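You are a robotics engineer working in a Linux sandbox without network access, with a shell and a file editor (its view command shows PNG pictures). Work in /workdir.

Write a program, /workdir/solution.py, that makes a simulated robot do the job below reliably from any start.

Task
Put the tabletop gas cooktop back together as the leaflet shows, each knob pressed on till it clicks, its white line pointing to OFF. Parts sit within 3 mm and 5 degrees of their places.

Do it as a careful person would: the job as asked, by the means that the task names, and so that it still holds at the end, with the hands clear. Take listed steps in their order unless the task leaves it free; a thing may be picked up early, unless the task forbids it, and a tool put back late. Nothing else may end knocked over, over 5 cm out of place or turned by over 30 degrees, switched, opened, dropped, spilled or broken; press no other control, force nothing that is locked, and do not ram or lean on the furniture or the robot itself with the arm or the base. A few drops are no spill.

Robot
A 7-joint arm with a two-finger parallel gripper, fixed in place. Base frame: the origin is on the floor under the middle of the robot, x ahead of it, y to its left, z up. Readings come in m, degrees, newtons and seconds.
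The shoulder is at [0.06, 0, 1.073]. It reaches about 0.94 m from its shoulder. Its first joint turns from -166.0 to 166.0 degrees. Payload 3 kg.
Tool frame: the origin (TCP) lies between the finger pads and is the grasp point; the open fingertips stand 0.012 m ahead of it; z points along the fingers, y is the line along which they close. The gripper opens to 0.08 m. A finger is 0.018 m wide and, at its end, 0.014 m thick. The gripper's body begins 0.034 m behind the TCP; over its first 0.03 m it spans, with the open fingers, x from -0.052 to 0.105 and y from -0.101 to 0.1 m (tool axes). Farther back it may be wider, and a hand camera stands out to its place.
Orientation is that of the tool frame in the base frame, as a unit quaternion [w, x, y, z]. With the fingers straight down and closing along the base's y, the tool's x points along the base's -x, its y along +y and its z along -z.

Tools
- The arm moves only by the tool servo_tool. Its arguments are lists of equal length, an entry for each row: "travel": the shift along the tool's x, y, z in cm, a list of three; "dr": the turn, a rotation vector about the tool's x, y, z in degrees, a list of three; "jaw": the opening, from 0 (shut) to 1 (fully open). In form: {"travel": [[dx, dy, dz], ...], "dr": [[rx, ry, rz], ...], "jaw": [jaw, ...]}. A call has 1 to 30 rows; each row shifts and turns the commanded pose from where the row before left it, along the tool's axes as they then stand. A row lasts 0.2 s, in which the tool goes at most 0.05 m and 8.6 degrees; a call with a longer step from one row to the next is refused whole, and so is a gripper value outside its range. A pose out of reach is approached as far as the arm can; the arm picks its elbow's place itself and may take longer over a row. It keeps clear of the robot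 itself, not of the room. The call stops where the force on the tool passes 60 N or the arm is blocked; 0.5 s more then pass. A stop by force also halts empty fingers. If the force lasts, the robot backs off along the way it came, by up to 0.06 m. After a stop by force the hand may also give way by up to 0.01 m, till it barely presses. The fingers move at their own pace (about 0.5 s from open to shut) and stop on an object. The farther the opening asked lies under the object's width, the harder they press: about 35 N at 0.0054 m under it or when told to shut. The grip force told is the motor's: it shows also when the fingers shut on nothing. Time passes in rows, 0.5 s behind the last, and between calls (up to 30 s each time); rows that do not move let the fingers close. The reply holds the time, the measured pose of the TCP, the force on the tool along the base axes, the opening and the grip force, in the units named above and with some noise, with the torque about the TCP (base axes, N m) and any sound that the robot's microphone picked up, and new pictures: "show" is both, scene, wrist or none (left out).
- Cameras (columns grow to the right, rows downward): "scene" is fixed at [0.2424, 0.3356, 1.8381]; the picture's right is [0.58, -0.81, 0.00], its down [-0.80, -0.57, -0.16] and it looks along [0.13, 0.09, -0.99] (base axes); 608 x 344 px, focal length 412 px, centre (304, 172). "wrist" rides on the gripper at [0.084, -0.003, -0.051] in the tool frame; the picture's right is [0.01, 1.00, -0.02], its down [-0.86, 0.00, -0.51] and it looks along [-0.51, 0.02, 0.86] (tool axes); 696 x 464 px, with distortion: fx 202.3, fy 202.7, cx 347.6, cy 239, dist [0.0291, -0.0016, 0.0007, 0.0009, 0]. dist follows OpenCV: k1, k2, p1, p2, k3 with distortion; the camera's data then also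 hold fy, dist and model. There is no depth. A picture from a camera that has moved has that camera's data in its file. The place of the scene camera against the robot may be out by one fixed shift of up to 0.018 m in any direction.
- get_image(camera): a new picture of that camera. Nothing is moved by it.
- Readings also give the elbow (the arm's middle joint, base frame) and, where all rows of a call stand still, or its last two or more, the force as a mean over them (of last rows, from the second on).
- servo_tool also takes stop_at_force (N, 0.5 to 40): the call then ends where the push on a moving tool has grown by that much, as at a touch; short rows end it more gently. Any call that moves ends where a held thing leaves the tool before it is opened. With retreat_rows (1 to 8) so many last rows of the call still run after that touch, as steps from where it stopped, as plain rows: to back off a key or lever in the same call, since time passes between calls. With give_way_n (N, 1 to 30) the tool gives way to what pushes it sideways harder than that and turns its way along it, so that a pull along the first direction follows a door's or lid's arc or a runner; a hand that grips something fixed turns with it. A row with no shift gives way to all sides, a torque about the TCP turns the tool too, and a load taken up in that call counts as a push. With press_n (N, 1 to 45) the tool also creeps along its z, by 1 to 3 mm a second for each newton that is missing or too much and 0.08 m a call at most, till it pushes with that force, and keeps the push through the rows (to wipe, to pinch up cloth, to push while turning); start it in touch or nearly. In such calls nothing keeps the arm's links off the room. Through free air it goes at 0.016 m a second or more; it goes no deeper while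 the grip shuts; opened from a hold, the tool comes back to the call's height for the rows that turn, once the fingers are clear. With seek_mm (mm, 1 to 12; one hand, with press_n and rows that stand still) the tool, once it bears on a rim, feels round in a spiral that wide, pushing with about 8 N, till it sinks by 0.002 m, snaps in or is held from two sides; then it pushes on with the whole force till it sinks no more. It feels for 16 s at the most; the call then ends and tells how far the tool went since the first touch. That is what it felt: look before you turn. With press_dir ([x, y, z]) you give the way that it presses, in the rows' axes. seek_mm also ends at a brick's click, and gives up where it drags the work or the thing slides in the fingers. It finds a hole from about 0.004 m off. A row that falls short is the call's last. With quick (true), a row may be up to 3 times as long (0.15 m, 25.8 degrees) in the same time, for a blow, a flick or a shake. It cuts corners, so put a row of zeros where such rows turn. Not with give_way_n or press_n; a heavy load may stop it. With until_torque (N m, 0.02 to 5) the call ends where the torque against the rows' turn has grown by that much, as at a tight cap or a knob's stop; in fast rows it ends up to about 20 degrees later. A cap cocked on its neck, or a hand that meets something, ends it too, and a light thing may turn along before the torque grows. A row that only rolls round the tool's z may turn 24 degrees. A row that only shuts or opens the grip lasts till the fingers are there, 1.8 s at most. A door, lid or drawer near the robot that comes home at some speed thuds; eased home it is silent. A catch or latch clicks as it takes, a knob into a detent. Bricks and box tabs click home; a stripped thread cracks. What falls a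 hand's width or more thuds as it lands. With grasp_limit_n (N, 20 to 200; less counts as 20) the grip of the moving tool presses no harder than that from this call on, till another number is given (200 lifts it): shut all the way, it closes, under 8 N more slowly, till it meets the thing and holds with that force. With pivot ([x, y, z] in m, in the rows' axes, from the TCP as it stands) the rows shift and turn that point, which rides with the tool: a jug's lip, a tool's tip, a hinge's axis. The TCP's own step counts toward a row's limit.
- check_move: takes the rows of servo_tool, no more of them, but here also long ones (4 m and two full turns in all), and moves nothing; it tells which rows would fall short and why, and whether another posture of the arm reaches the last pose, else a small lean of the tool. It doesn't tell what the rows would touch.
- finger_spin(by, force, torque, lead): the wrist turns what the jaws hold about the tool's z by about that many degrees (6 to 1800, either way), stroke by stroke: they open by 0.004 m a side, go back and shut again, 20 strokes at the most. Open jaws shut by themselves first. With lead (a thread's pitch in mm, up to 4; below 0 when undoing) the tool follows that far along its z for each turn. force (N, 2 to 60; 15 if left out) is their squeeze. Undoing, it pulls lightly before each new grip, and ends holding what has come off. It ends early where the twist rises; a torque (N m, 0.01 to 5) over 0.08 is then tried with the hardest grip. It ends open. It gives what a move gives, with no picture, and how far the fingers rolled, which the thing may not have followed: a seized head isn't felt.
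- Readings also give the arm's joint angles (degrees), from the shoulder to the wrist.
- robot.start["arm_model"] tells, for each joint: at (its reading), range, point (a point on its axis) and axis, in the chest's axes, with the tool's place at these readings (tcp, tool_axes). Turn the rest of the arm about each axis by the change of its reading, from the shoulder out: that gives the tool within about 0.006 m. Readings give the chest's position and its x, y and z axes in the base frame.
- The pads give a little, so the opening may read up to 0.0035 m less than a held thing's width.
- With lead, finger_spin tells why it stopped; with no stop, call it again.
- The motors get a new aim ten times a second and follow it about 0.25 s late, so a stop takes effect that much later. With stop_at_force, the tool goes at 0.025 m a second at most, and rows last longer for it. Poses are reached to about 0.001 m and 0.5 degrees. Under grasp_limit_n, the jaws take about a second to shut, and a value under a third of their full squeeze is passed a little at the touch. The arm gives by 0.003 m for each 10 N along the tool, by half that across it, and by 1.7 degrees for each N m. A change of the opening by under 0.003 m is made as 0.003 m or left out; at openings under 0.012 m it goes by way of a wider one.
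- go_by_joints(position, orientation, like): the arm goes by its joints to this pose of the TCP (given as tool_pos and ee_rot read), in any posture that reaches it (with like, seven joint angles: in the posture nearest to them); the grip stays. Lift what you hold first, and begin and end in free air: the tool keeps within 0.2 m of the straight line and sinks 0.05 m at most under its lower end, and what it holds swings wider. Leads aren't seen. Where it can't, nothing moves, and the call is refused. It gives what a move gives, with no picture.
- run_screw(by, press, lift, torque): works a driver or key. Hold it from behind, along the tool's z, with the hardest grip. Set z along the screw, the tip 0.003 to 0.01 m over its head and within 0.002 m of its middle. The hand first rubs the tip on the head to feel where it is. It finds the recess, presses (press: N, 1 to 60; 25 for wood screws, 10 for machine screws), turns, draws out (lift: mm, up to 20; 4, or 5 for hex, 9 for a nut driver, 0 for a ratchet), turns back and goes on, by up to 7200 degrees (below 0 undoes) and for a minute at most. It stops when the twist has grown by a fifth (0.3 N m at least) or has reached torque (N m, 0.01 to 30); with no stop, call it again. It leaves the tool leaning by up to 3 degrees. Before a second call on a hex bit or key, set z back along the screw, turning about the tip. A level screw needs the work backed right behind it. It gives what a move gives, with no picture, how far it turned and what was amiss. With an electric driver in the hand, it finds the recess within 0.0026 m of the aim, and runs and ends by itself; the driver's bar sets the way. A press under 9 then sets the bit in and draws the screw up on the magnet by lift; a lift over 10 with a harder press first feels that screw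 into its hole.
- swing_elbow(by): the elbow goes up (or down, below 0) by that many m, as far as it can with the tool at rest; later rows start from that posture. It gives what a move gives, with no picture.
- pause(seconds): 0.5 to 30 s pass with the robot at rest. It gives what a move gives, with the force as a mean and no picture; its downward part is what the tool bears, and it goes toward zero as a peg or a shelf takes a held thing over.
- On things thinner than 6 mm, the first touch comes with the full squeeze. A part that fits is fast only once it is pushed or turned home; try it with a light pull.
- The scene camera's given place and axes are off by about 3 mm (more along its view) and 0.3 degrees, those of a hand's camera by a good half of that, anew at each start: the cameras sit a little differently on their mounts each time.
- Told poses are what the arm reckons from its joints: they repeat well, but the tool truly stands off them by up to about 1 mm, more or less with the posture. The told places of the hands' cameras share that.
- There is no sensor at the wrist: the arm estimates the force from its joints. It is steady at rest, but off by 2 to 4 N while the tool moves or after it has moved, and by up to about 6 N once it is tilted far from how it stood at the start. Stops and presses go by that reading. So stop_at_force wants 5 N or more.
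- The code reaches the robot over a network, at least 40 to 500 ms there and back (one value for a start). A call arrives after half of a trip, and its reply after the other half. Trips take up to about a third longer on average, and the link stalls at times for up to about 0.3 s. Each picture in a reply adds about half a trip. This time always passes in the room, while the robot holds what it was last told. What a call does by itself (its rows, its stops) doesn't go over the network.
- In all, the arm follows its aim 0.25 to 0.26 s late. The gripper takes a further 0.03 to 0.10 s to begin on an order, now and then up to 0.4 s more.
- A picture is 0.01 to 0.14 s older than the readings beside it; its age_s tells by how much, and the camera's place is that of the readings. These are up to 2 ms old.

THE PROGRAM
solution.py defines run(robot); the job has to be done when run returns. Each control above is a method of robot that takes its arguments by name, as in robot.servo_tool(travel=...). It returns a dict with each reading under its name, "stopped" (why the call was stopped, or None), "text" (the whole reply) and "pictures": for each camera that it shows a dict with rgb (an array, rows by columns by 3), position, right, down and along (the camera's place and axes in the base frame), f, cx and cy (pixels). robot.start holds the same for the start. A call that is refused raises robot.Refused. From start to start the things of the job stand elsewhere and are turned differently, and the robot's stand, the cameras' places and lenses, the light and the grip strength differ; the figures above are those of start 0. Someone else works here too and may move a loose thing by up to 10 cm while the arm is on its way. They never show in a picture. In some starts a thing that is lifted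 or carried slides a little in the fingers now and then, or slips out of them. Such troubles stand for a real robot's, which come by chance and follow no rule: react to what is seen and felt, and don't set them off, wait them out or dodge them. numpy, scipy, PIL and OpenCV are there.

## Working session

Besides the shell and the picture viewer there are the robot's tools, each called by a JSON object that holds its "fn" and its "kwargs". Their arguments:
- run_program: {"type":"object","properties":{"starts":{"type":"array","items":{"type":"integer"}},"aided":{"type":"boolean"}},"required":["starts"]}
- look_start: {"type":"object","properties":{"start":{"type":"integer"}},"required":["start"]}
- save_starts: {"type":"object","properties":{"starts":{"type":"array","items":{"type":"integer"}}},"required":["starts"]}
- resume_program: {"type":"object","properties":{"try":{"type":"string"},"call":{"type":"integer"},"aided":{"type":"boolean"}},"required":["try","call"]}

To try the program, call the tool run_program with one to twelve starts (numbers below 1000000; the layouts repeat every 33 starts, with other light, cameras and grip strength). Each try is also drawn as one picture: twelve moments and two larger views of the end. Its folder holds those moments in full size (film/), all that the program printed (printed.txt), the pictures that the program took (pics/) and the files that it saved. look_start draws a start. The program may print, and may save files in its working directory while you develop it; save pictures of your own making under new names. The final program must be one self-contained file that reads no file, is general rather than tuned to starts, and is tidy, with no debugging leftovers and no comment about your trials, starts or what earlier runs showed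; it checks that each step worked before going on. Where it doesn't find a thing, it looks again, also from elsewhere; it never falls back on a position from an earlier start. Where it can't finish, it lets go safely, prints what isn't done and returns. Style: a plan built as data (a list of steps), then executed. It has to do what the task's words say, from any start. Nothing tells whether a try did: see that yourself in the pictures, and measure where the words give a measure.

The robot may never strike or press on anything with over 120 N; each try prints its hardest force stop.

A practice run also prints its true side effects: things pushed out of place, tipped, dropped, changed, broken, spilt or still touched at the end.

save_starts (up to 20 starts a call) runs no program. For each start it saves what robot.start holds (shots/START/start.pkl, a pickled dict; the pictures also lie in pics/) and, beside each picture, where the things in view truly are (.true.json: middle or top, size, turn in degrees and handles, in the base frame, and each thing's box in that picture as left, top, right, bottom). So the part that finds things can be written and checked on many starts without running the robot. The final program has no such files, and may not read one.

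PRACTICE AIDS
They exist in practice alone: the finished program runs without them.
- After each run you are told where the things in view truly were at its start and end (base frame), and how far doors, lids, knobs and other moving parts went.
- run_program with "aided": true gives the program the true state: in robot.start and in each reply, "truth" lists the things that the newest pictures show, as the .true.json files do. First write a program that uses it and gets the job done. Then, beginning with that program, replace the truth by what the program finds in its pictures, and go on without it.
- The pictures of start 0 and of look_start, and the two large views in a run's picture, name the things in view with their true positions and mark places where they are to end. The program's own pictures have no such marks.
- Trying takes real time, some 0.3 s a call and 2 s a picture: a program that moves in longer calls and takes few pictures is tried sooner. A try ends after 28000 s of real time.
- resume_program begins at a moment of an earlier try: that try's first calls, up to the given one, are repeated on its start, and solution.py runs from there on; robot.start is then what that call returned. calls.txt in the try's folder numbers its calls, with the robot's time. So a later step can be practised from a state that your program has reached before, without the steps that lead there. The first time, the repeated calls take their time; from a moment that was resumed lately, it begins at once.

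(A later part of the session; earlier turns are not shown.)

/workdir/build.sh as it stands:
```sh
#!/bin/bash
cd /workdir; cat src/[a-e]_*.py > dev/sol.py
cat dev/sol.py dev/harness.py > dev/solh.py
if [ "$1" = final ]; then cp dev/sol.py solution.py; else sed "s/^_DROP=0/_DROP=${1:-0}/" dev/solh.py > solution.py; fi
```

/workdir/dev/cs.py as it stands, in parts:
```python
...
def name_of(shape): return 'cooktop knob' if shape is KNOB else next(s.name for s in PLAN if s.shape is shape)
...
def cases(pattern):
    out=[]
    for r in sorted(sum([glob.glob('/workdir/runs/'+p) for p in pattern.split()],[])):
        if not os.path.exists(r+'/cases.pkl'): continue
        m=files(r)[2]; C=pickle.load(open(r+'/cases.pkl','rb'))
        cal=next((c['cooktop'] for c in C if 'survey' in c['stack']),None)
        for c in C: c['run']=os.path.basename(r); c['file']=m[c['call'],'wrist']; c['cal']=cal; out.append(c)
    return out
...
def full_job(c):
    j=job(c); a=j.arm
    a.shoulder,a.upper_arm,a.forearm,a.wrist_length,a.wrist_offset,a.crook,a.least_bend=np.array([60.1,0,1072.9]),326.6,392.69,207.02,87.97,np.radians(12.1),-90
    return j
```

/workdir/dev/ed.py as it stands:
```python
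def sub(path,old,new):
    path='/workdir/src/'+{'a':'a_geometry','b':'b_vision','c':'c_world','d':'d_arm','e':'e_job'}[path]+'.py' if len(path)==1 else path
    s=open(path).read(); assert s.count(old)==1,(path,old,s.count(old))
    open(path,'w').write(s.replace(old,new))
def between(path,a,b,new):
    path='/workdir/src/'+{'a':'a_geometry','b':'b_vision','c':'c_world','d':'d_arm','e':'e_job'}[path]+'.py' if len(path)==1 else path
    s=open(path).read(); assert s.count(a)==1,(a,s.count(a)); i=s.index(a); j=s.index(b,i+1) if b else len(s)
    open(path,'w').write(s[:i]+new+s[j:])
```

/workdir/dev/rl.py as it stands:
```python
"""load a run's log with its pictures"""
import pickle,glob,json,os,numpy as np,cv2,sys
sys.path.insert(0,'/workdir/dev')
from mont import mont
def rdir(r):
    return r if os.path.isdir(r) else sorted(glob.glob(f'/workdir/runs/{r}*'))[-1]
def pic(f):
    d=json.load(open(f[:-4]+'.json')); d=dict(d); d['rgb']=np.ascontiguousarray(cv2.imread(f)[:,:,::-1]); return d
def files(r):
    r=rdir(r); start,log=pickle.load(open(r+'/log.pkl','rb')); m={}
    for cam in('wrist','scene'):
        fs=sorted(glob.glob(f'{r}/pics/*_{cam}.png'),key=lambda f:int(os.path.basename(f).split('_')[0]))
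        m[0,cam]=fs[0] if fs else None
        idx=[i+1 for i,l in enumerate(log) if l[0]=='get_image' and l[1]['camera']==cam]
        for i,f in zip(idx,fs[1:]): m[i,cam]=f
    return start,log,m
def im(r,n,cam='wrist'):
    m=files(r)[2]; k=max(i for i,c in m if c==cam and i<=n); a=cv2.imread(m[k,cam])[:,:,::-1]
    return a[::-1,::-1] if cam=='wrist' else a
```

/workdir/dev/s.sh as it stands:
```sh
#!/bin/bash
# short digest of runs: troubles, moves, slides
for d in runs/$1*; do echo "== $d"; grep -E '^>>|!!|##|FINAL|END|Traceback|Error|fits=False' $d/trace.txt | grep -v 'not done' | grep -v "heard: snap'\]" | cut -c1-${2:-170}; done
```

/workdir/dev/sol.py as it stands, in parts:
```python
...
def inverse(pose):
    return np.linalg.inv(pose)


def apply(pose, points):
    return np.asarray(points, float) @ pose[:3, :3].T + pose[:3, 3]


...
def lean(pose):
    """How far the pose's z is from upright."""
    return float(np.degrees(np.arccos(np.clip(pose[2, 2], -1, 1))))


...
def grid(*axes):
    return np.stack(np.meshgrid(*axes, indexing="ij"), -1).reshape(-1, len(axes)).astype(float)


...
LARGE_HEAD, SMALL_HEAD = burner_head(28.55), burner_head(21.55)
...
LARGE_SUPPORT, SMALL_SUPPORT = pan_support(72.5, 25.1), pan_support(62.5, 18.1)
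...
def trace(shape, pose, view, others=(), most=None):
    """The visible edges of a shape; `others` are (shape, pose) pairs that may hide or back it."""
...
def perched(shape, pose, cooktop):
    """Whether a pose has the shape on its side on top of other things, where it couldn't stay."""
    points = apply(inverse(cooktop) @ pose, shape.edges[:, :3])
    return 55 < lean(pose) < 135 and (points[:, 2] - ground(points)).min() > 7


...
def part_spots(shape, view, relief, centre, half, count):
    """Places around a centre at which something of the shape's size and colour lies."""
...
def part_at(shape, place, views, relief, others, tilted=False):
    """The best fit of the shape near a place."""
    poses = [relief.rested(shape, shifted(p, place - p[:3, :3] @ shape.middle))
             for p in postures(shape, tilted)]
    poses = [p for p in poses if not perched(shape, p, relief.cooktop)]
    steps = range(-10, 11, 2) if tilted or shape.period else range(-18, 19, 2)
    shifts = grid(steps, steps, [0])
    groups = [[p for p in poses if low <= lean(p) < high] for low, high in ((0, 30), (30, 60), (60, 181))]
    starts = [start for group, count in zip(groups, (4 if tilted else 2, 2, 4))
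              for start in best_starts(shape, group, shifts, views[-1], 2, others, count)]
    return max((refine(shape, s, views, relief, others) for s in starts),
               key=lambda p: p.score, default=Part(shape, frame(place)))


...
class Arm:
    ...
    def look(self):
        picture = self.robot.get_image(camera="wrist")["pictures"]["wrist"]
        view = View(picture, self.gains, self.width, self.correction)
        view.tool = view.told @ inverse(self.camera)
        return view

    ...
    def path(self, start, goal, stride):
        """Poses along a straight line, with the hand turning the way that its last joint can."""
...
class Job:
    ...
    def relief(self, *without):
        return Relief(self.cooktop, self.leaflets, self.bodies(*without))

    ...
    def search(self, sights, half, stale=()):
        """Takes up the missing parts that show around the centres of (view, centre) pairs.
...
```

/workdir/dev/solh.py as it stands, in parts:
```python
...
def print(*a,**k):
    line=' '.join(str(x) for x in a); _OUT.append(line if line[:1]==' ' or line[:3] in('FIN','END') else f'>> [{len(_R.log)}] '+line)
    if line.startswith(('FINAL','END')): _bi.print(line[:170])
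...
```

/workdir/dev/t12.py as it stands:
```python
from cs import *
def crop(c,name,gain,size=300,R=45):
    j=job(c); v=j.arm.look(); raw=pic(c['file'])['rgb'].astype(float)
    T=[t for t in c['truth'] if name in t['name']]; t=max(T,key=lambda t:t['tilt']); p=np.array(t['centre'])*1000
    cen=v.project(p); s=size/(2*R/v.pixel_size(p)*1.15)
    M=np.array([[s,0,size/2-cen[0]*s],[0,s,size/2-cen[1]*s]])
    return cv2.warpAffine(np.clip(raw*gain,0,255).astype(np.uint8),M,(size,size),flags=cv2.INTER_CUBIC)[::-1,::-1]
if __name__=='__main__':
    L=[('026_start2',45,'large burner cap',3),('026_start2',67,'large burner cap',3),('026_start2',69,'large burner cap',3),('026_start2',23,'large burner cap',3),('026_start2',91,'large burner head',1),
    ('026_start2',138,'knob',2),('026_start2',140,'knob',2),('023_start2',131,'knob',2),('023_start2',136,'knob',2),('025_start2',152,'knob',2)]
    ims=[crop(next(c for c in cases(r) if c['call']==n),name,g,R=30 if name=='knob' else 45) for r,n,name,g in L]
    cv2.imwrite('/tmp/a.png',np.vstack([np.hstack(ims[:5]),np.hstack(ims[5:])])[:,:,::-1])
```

```bash
cd /workdir && grep -c DROP runs/047*/trace.txt | tr '\n' ' '; cat dev/chk.py; echo "341 677 300 677 300 677 300 678 301 719 83 717 84 717 84 720 83 572 219 589 130 671 192 -79" | python dev/chk.py; grep -E 'calibrate|sits|aim |seen_cook' runs/047_start341/trace.txt | cut -c1-150 | tail -40
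```

```text
runs/047_start331/trace.txt:6 runs/047_start334/trace.txt:6 runs/047_start336/trace.txt:3 runs/047_start339/trace.txt:8 runs/047_start341/trace.txt:5 runs/047_start343/trace.txt:5 runs/047_start346/trace.txt:6 runs/047_start348/trace.txt:6 runs/047_start350/trace.txt:4 runs/047_start352/trace.txt:7 """offsets (mm) of the true end places from the seats; line: start, xy of LB LH LC LS SB SH SC SS K K cooktop, yaw"""
import sys,numpy as np
seats=np.array([(-105,30)]*4+[(115,30)]*4+[(-45,-88),(45,-88)],float)-(0,3.4)
for l in sys.stdin:
    v=np.array(l.split(),float); p=v[1:21].reshape(10,2)-v[21:23]; best=None
    for y in np.radians(v[23]+np.linspace(-.5,.5,21)):
        q=p@np.array([[np.cos(y),-np.sin(y)],[np.sin(y),np.cos(y)]])
        if q[8,0]>q[9,0]: q[[8,9]]=q[[9,8]]
        d=np.linalg.norm(q-seats,axis=1)
        if best is None or d@d<best@best: best=d
    print(int(v[0]),best.round(1),'max %.1f'%best.max())
341 [0.6 0.6 0.6 1.  1.1 1.6 1.6 1.7 0.8 1. ] max 1.7
  [14 t=29 cpu=0.5] calibrate [666.3 192.4 804.1] -79.22 cam [-1.1  1.  -0.8] [-1.3  0.9 -0. ]/10deg
  [36 t=80 cpu=0.0] aim goal [0.  0.1] off [-0.3  0.3 21.4] twist -5 slack 120
  [43 t=90 cpu=0.0] seen_cooktop 1 views [0. 0.] yaw -0.00
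  [43 t=90 cpu=0.0] sits large drip bowl True 0.97 off [-0.2  0.8  0. ] ERR [-0.1  1.5  1.2] tilt 0.0/0
  [58 t=111 cpu=0.0] aim goal [-0.2  0.6] off [-0.  -0.5 20.6] twist -7 slack 153
  [65 t=120 cpu=0.0] seen_cooktop 1 views [-0.3  0.4] yaw -0.07
  [65 t=120 cpu=0.0] sits small drip bowl True 1.00 off [0.6 1.8 0. ] ERR [0.1 1.9 1.2] tilt 0.0/0
  [98 t=173 cpu=0.0] aim goal [0. 0.] off [ 0.4 -0.3 13.3] twist 75 slack 121
  [106 t=184 cpu=0.0] seen_cooktop 1 views [0. 0.] yaw -0.00
  [106 t=184 cpu=0.0] sits large burner head True 0.78 off [0.6 0.6 0. ] ERR [0.8 1.7 1.1] tilt 0.0/0
  [138 t=232 cpu=0.0] aim goal [0. 0.] off [ 0.4 -0.3 14.2] twist 33 slack 143
  [145 t=241 cpu=0.1] seen_cooktop 1 views [0. 0.] yaw -0.00
  [145 t=241 cpu=0.0] sits small burner head True 0.74 off [0.1 1.  0. ] ERR [0.3 2.2 1.1] tilt 0.0/0
  [160 t=261 cpu=0.0] aim goal [0. 0.] off [-0.   0.  12.5] twist -15 slack 123
  [168 t=271 cpu=0.1] seen_cooktop 1 views [-0.4 -0.4] yaw -0.12
  [168 t=271 cpu=0.0] sits large burner cap True 0.85 off [-0.9  0.2 -0. ] ERR [-0.9  2.1  0.9] tilt 0.0/0
  [201 t=313 cpu=0.0] aim goal [0. 0.] off [ 0.4  0.  12.1] twist -42 slack 145
  [209 t=323 cpu=0.1] seen_cooktop 1 views [0. 0.] yaw -0.00
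  [209 t=323 cpu=0.0] sits small burner cap True 0.80 off [-0.4 -0.6 -0. ] ERR [-0.5  2.4  0.9] tilt 0.0/0
  [225 t=345 cpu=0.0] aim goal [-0.8  1.1] off [-0.4 -0.5 22.8] twist 32 slack 150
  [232 t=355 cpu=0.1] seen_cooktop 1 views [-0.2  0.6] yaw -0.03
  [232 t=355 cpu=0.1] sits large pan support True 0.90 off [-1.7  1.8  0. ] ERR [-0.4  2.2  1.1] tilt 0.0/0 dyaw -0.2
  [264 t=399 cpu=0.0] aim goal [1.  1.9] off [-1.1  0.7 23.1] twist -43 slack 164
  [271 t=409 cpu=0.1] seen_cooktop 1 views [0. 0.] yaw -0.00
  [271 t=409 cpu=0.1] sits small pan support True 0.98 off [0.8 2.6 0. ] ERR [-0.   1.8  1.1] tilt 0.0/0 dyaw -0.2
  [324 t=490 cpu=0.0] aim goal [0. 0.] off [ 0.1 -0.4 18.4] twist -12 slack 252
  [345 t=516 cpu=0.1] seen_cooktop 1 views [0.5 1.9] yaw 0.10
  [345 t=516 cpu=0.0] sits left knob True 0.87 off [-0.2  0.4 -0. ] ERR [-0.2  1.5  1.6] tilt 0.0/0 dyaw -0.6
  [361 t=539 cpu=0.0] aim goal [0. 0.] off [-0.2 -0.  17.8] twist -3 slack 264
  [379 t=562 cpu=0.1] seen_cooktop 1 views [0. 0.] yaw -0.00
  [379 t=562 cpu=0.0] sits right knob True 0.89 off [ 0.1  0.6 -0. ] ERR [-0.1  1.8  1.6] tilt 0.0/0 dyaw 0.6
  [381 t=564 cpu=0.1] seen_cooktop 1 views [-0.   1.1] yaw -0.11
  [381 t=564 cpu=0.0] sits large pan support True 0.91 off [-1.4  2.5  0. ] ERR [0.3 2.  1.1] tilt 0.0/0 dyaw -0.3
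  [383 t=567 cpu=0.1] seen_cooktop 1 views [0. 0.] yaw -0.00
  [383 t=567 cpu=0.0] sits small pan support True 0.98 off [0.7 3.1 0. ] ERR [0.4 2.  1.1] tilt 0.0/0 dyaw -0.2
```

```bash
cd /workdir && for s in 336 343 350; do dev/s.sh 047_start$s 150 | grep -A4 DROP | tail -6; done; cd dev; python - <<'E'
from cs import *
ims=[]
for r in ('047_start336','047_start343','047_start350'):
    lo=int([l for l in open(f'../runs/{r}/trace.txt') if '!!DROP' in l][-1].split(']')[0].strip(' ['))
    C=[c for c in cases(r) if c['call']>lo][:8]
    print([(c['call'],c['stack'][0]) for c in C])
    S=[c for c in C if c['stack'][0]=='survey']
    ims.append(np.hstack([pic(c['file'])['rgb'][::-1,::-1] for c in (C[0],S[0 if r[-3:]!='336' else 1])]))
cv2.imwrite('/tmp/a.png',np.vstack(ims)[...,::-1])
E
```

```text
>> [105] large burner head: the arm was stopped: injected drop
      [145] !!DROP small burner head 7/9 [('[ 83. -12.  29.]', 59)]
>> [145] small burner head: the arm was stopped: injected drop
>> [153] small burner head: it isn't where it was seen
>> [167] small burner head: it isn't where it was seen
>> [179] small burner head: it isn't where it was seen
>> [160] small burner head: the arm was stopped: injected drop
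      [269] !!DROP small pan support 5/9 [('[314.  37.   1.]', 112)]
>> [269] small pan support: the arm was stopped: injected drop
>> [273] small pan support: it isn't where it was seen
>> [279] small pan support: it isn't where it was seen
>> [285] small pan support: it isn't where it was seen
>> [138] small burner head: the arm was stopped: injected drop
      [222] !!DROP large pan support 5/8 [('[-237.   84.    4.]', 26)]
>> [222] large pan support: the arm was stopped: injected drop
>> [225] large pan support: it isn't where it was seen
>> [231] large pan support: it isn't where it was seen
>> [237] large pan support: it isn't where it was seen
[(149, 'look_at'), (151, 'look_at'), (153, 'look_at'), (155, 'survey'), (157, 'survey'), (159, 'survey'), (161, 'look_at'), (163, 'look_at')]
[(273, 'look_at'), (275, 'survey'), (277, 'survey'), (279, 'survey'), (281, 'survey'), (283, 'survey'), (285, 'survey'), (287, 'survey')]
[(225, 'look_at'), (227, 'survey'), (229, 'survey'), (231, 'survey'), (233, 'survey'), (235, 'survey'), (237, 'survey'), (239, 'survey')]
```

View /tmp/a.png

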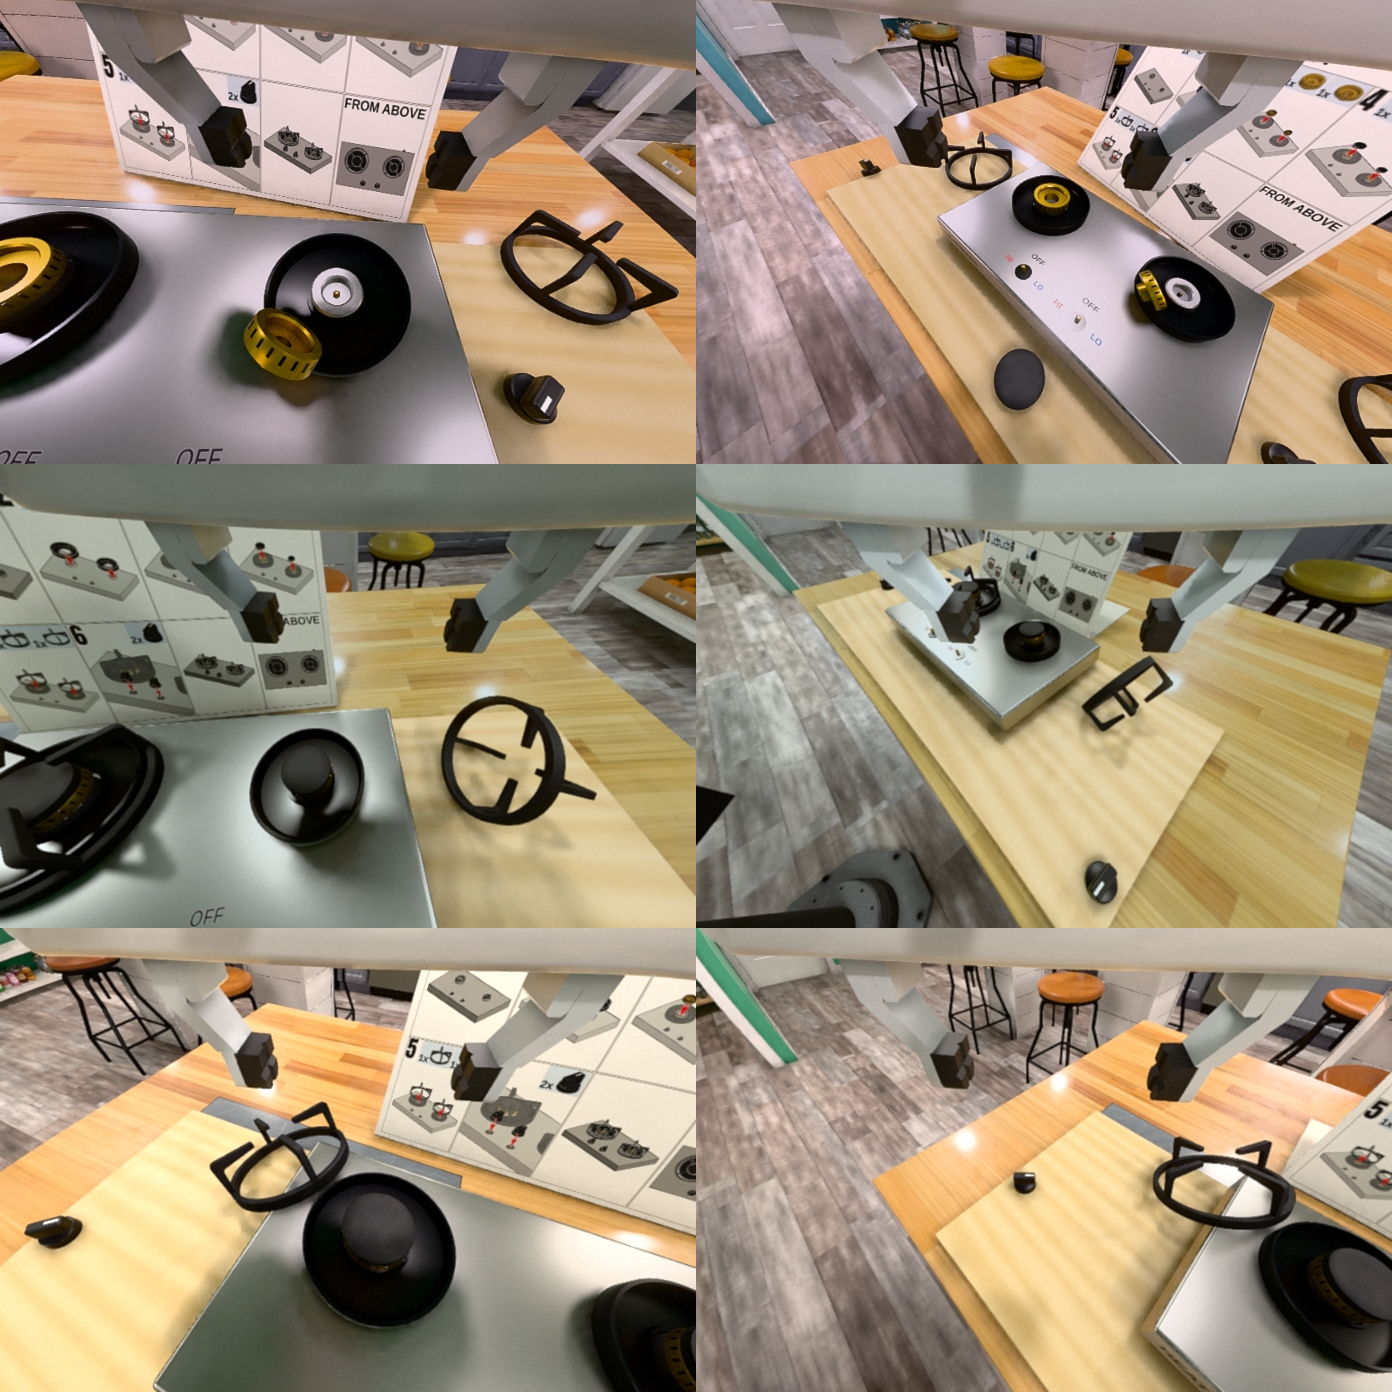

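```bash
cd /workdir && cp -r src dev/src_v7 && python - <<'E'
import sys; sys.path.insert(0,'dev')
from ed import *
sub('c','return 55 < lean(pose) < 135 and','return 65 < lean(pose) < 135 and')
sub('c','''    steps = range(-10, 11, 2) if tilted or shape.period else range(-18, 19, 2)
    shifts = grid(steps, steps, [0])
''','''    cell = 4 if tilted and shape.radius > 50 else 2
    steps = cell * (np.arange(-5, 6) if cell == 2 and (tilted or shape.period) else np.arange(-9, 10))
    shifts = grid(steps, steps, [0])
''')
sub('c','shifts, views[-1], 2, others, count)]','shifts, views[-1], cell, others, count)]')
E
./build.sh; cd dev; cat > t31.py <<'E'
from t12 import *
import time
from multiprocessing import Pool
L=[('046_start218',n,LARGE_SUPPORT) for n in (247,249,251,257,259)]+[('047_start350',n,LARGE_SUPPORT) for n in (225,227,229,235,237)]+[('047_start336',n,SMALL_HEAD) for n in (149,151,153,157)]+[('046_start239',n,LARGE_HEAD) for n in (125,127,129,133)]
def one(a):
    r,n,S_=a
    c=next(c for c in cases(r) if c['call']==n); j=full_job(c); v=j.arm.look()
    j.parts=[p for p in j.parts if p.shape is not S_]; old=list(j.parts)
    t=max((t for t in c['truth'] if t['name']==name_of(S_)),key=lambda t:t['tilt']); tp=np.array(t['centre'])*1000; t0=time.time()
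    j.search([(v,tp+(30,-30,0))],(130,130))
    new=[p for p in j.parts if p not in old and p.shape is S_]
    return (r,n,'true',apply(inverse(j.cooktop),tp).round(),t['tilt'],[(apply(inverse(j.cooktop)@p.pose,S_.middle).round().tolist(),round(lean(p.pose)),round(p.score,2)) for p in new],round(time.time()-t0),[apply(inverse(j.cooktop),s).round().astype(int).tolist() for s in part_spots(S_,v,j.relief(*new),tp,(130,130),4)])
with Pool(2) as P:
    for l in P.imap(one,L): print(*l)
E
python t31.py
```

```text
multiprocessing.pool.RemoteTraceback: 
"""
Traceback (most recent call last):
  File "/workdir/dev/t31.py", line 9, in <genexpr>
    t=max((t for t in c['truth'] if t['name']==name_of(S_)),key=lambda t:t['tilt']); tp=np.array(t['centre'])*1000; t0=time.time()
                                               ~~~~~~~^^^^
  File "/workdir/dev/cs.py", line 8, in name_of
    def name_of(shape): return 'cooktop knob' if shape is KNOB else next(s.name for s in PLAN if s.shape is shape)
                                                                    ~~~~^^^^^^^^^^^^^^^^^^^^^^^^^^^^^^^^^^^^^^^^^^
StopIteration

The above exception was the direct cause of the following exception:

Traceback (most recent call last):
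  File "/workdir/dev/t31.py", line 9, in one
    t=max((t for t in c['truth'] if t['name']==name_of(S_)),key=lambda t:t['tilt']); tp=np.array(t['centre'])*1000; t0=time.time()
RuntimeError: generator raised StopIteration
"""

The above exception was the direct cause of the following exception:

Traceback (most recent call last):
  File "/workdir/dev/t31.py", line 14, in <module>
    for l in P.imap(one,L): print(*l)
             ~~~~~~^^^^^^^
RuntimeError: generator raised StopIteration
```

```bash
cd /workdir/dev; sed -i 's/r,n,S_=a/r,n,S_=L[a]/; s/P.imap(one,L)/P.imap(one,range(len(L)))/' t31.py; python t31.py
```

```text
046_start218 247 true [-193.   98.   11.] 33 [([-193.0, 97.0, 11.0], 33, 0.9)] 10 [[-155, 63, 0], [-188, 95, 0], [-108, 20, 0], [-83, 180, -50]]
046_start218 249 true [-193.   98.   11.] 33 [] 37 [[-108, 38, 0], [-153, 60, 0], [-95, 125, -50], [10, -12, 0]]
046_start218 251 true [-193.   98.   11.] 33 [] 37 [[-118, 30, 0], [-208, 155, -50], [-140, 50, 0], [-170, 95, 0]]
046_start218 257 true [-193.   98.   11.] 33 [] 33 [[-115, 33, 0], [-148, 55, 0], [-128, 55, 0], [-135, 120, -50]]
046_start218 259 true [-193.   98.   11.] 33 [([-192.0, 97.0, 11.0], 33, 0.92)] 9 [[-108, 38, 0], [-180, 143, -50], [-80, -30, 0], [-193, 13, 0]]
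047_start350 225 true [-237.   84.    4.] 26 [([-237.0, 85.0, 6.0], 26, 0.95)] 11 [[-262, 94, -50], [-187, 59, 0], [-114, 27, 0], [-92, 27, 0]]
047_start350 227 true [-237.   84.    4.] 26 [([-237.0, 85.0, 5.0], 26, 0.94)] 10 [[-94, 27, 0], [-222, 122, -50], [-207, 47, 0], [-242, 107, -50]]
047_start350 229 true [-237.   84.    4.] 26 [] 29 [[-97, 37, 0], [-114, 29, 0], [-294, 122, -50], [-314, 102, -50]]
047_start350 235 true [-237.   84.    4.] 26 [] 28 [[-114, 29, 0], [-254, 109, -50], [-284, 107, -50], [-92, 34, 0]]
047_start350 237 true [-237.   84.    4.] 26 [([-237.0, 84.0, 6.0], 26, 0.94)] 10 [[-94, 24, 0], [-107, 37, 0], [-232, 104, -50], [-234, 234, -50]]
047_start336 149 true [ 83. -12.  29.] 59 [([83.0, -12.0, 29.0], 59, 0.8)] 11 [[79, -9, 0], [206, 114, 0], [34, 116, 0], [61, 111, 0]]
047_start336 151 true [ 83. -12.  29.] 59 [([74.0, 106.0, 17.0], 44, 0.48)] 9 [[234, 139, -50], [71, 119, 0], [89, 61, 0], [24, 114, 0]]
047_start336 153 true [ 83. -12.  29.] 59 [([-1.0, 108.0, 16.0], 41, 0.61)] 10 [[1, 114, 0], [-41, 114, 0], [141, 59, 0], [204, 79, 0]]
047_start336 157 true [ 83. -12.  29.] 59 [([84.0, -11.0, 30.0], 55, 0.8)] 2 [[86, 6, 0], [-56, 114, 0], [146, -126, -50], [-1, 106, 0]]
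046_start239 125 true [  -8. -139.  -27.] 53 [([-9.0, -138.0, -26.0], 53, 0.82)] 3 [[-6, -137, -50], [-109, -20, 0], [96, -15, 0], [111, -167, -50]]
046_start239 127 true [  -8. -139.  -27.] 53 [([-8.0, -148.0, -22.0], 97, 0.51)] 3 [[-4, -132, -50], [119, -170, -50], [-109, -22, 0], [-74, -15, 0]]
046_start239 129 true [  -8. -139.  -27.] 53 [([126.0, -148.0, -11.0], 57, 0.47)] 3 [[119, -167, -50], [-9, -125, -50], [-74, -22, 0], [-141, -220, -50]]
046_start239 133 true [  -8. -139.  -27.] 53 [([-8.0, -138.0, -28.0], 52, 0.75)] 3 [[-11, -137, -50], [119, -175, -50], [-94, -20, 0], [111, -12, 0]]
```

```bash
cd /workdir && python - <<'E'
import sys; sys.path.insert(0,'dev')
from ed import *
sub('c','''    cell = 4 if tilted and shape.radius > 50 else 2
    steps = cell * (np.arange(-5, 6) if cell == 2 and (tilted or shape.period) else np.arange(-9, 10))
''','''    if tilted and shape.radius > 50:
        reach, cell = 36, 4
    else:
        reach, cell = 10 if tilted or shape.period else 18, 2
    steps = range(-reach, reach + 1, cell)
''')
E
./build.sh; awk 'length>110 {print FILENAME":"FNR": "length}' src/*.py | wc -l; python -m pyflakes dev/sol.py 2>&1 | head
```

```text
18
python3.13: No module named pyflakes
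```

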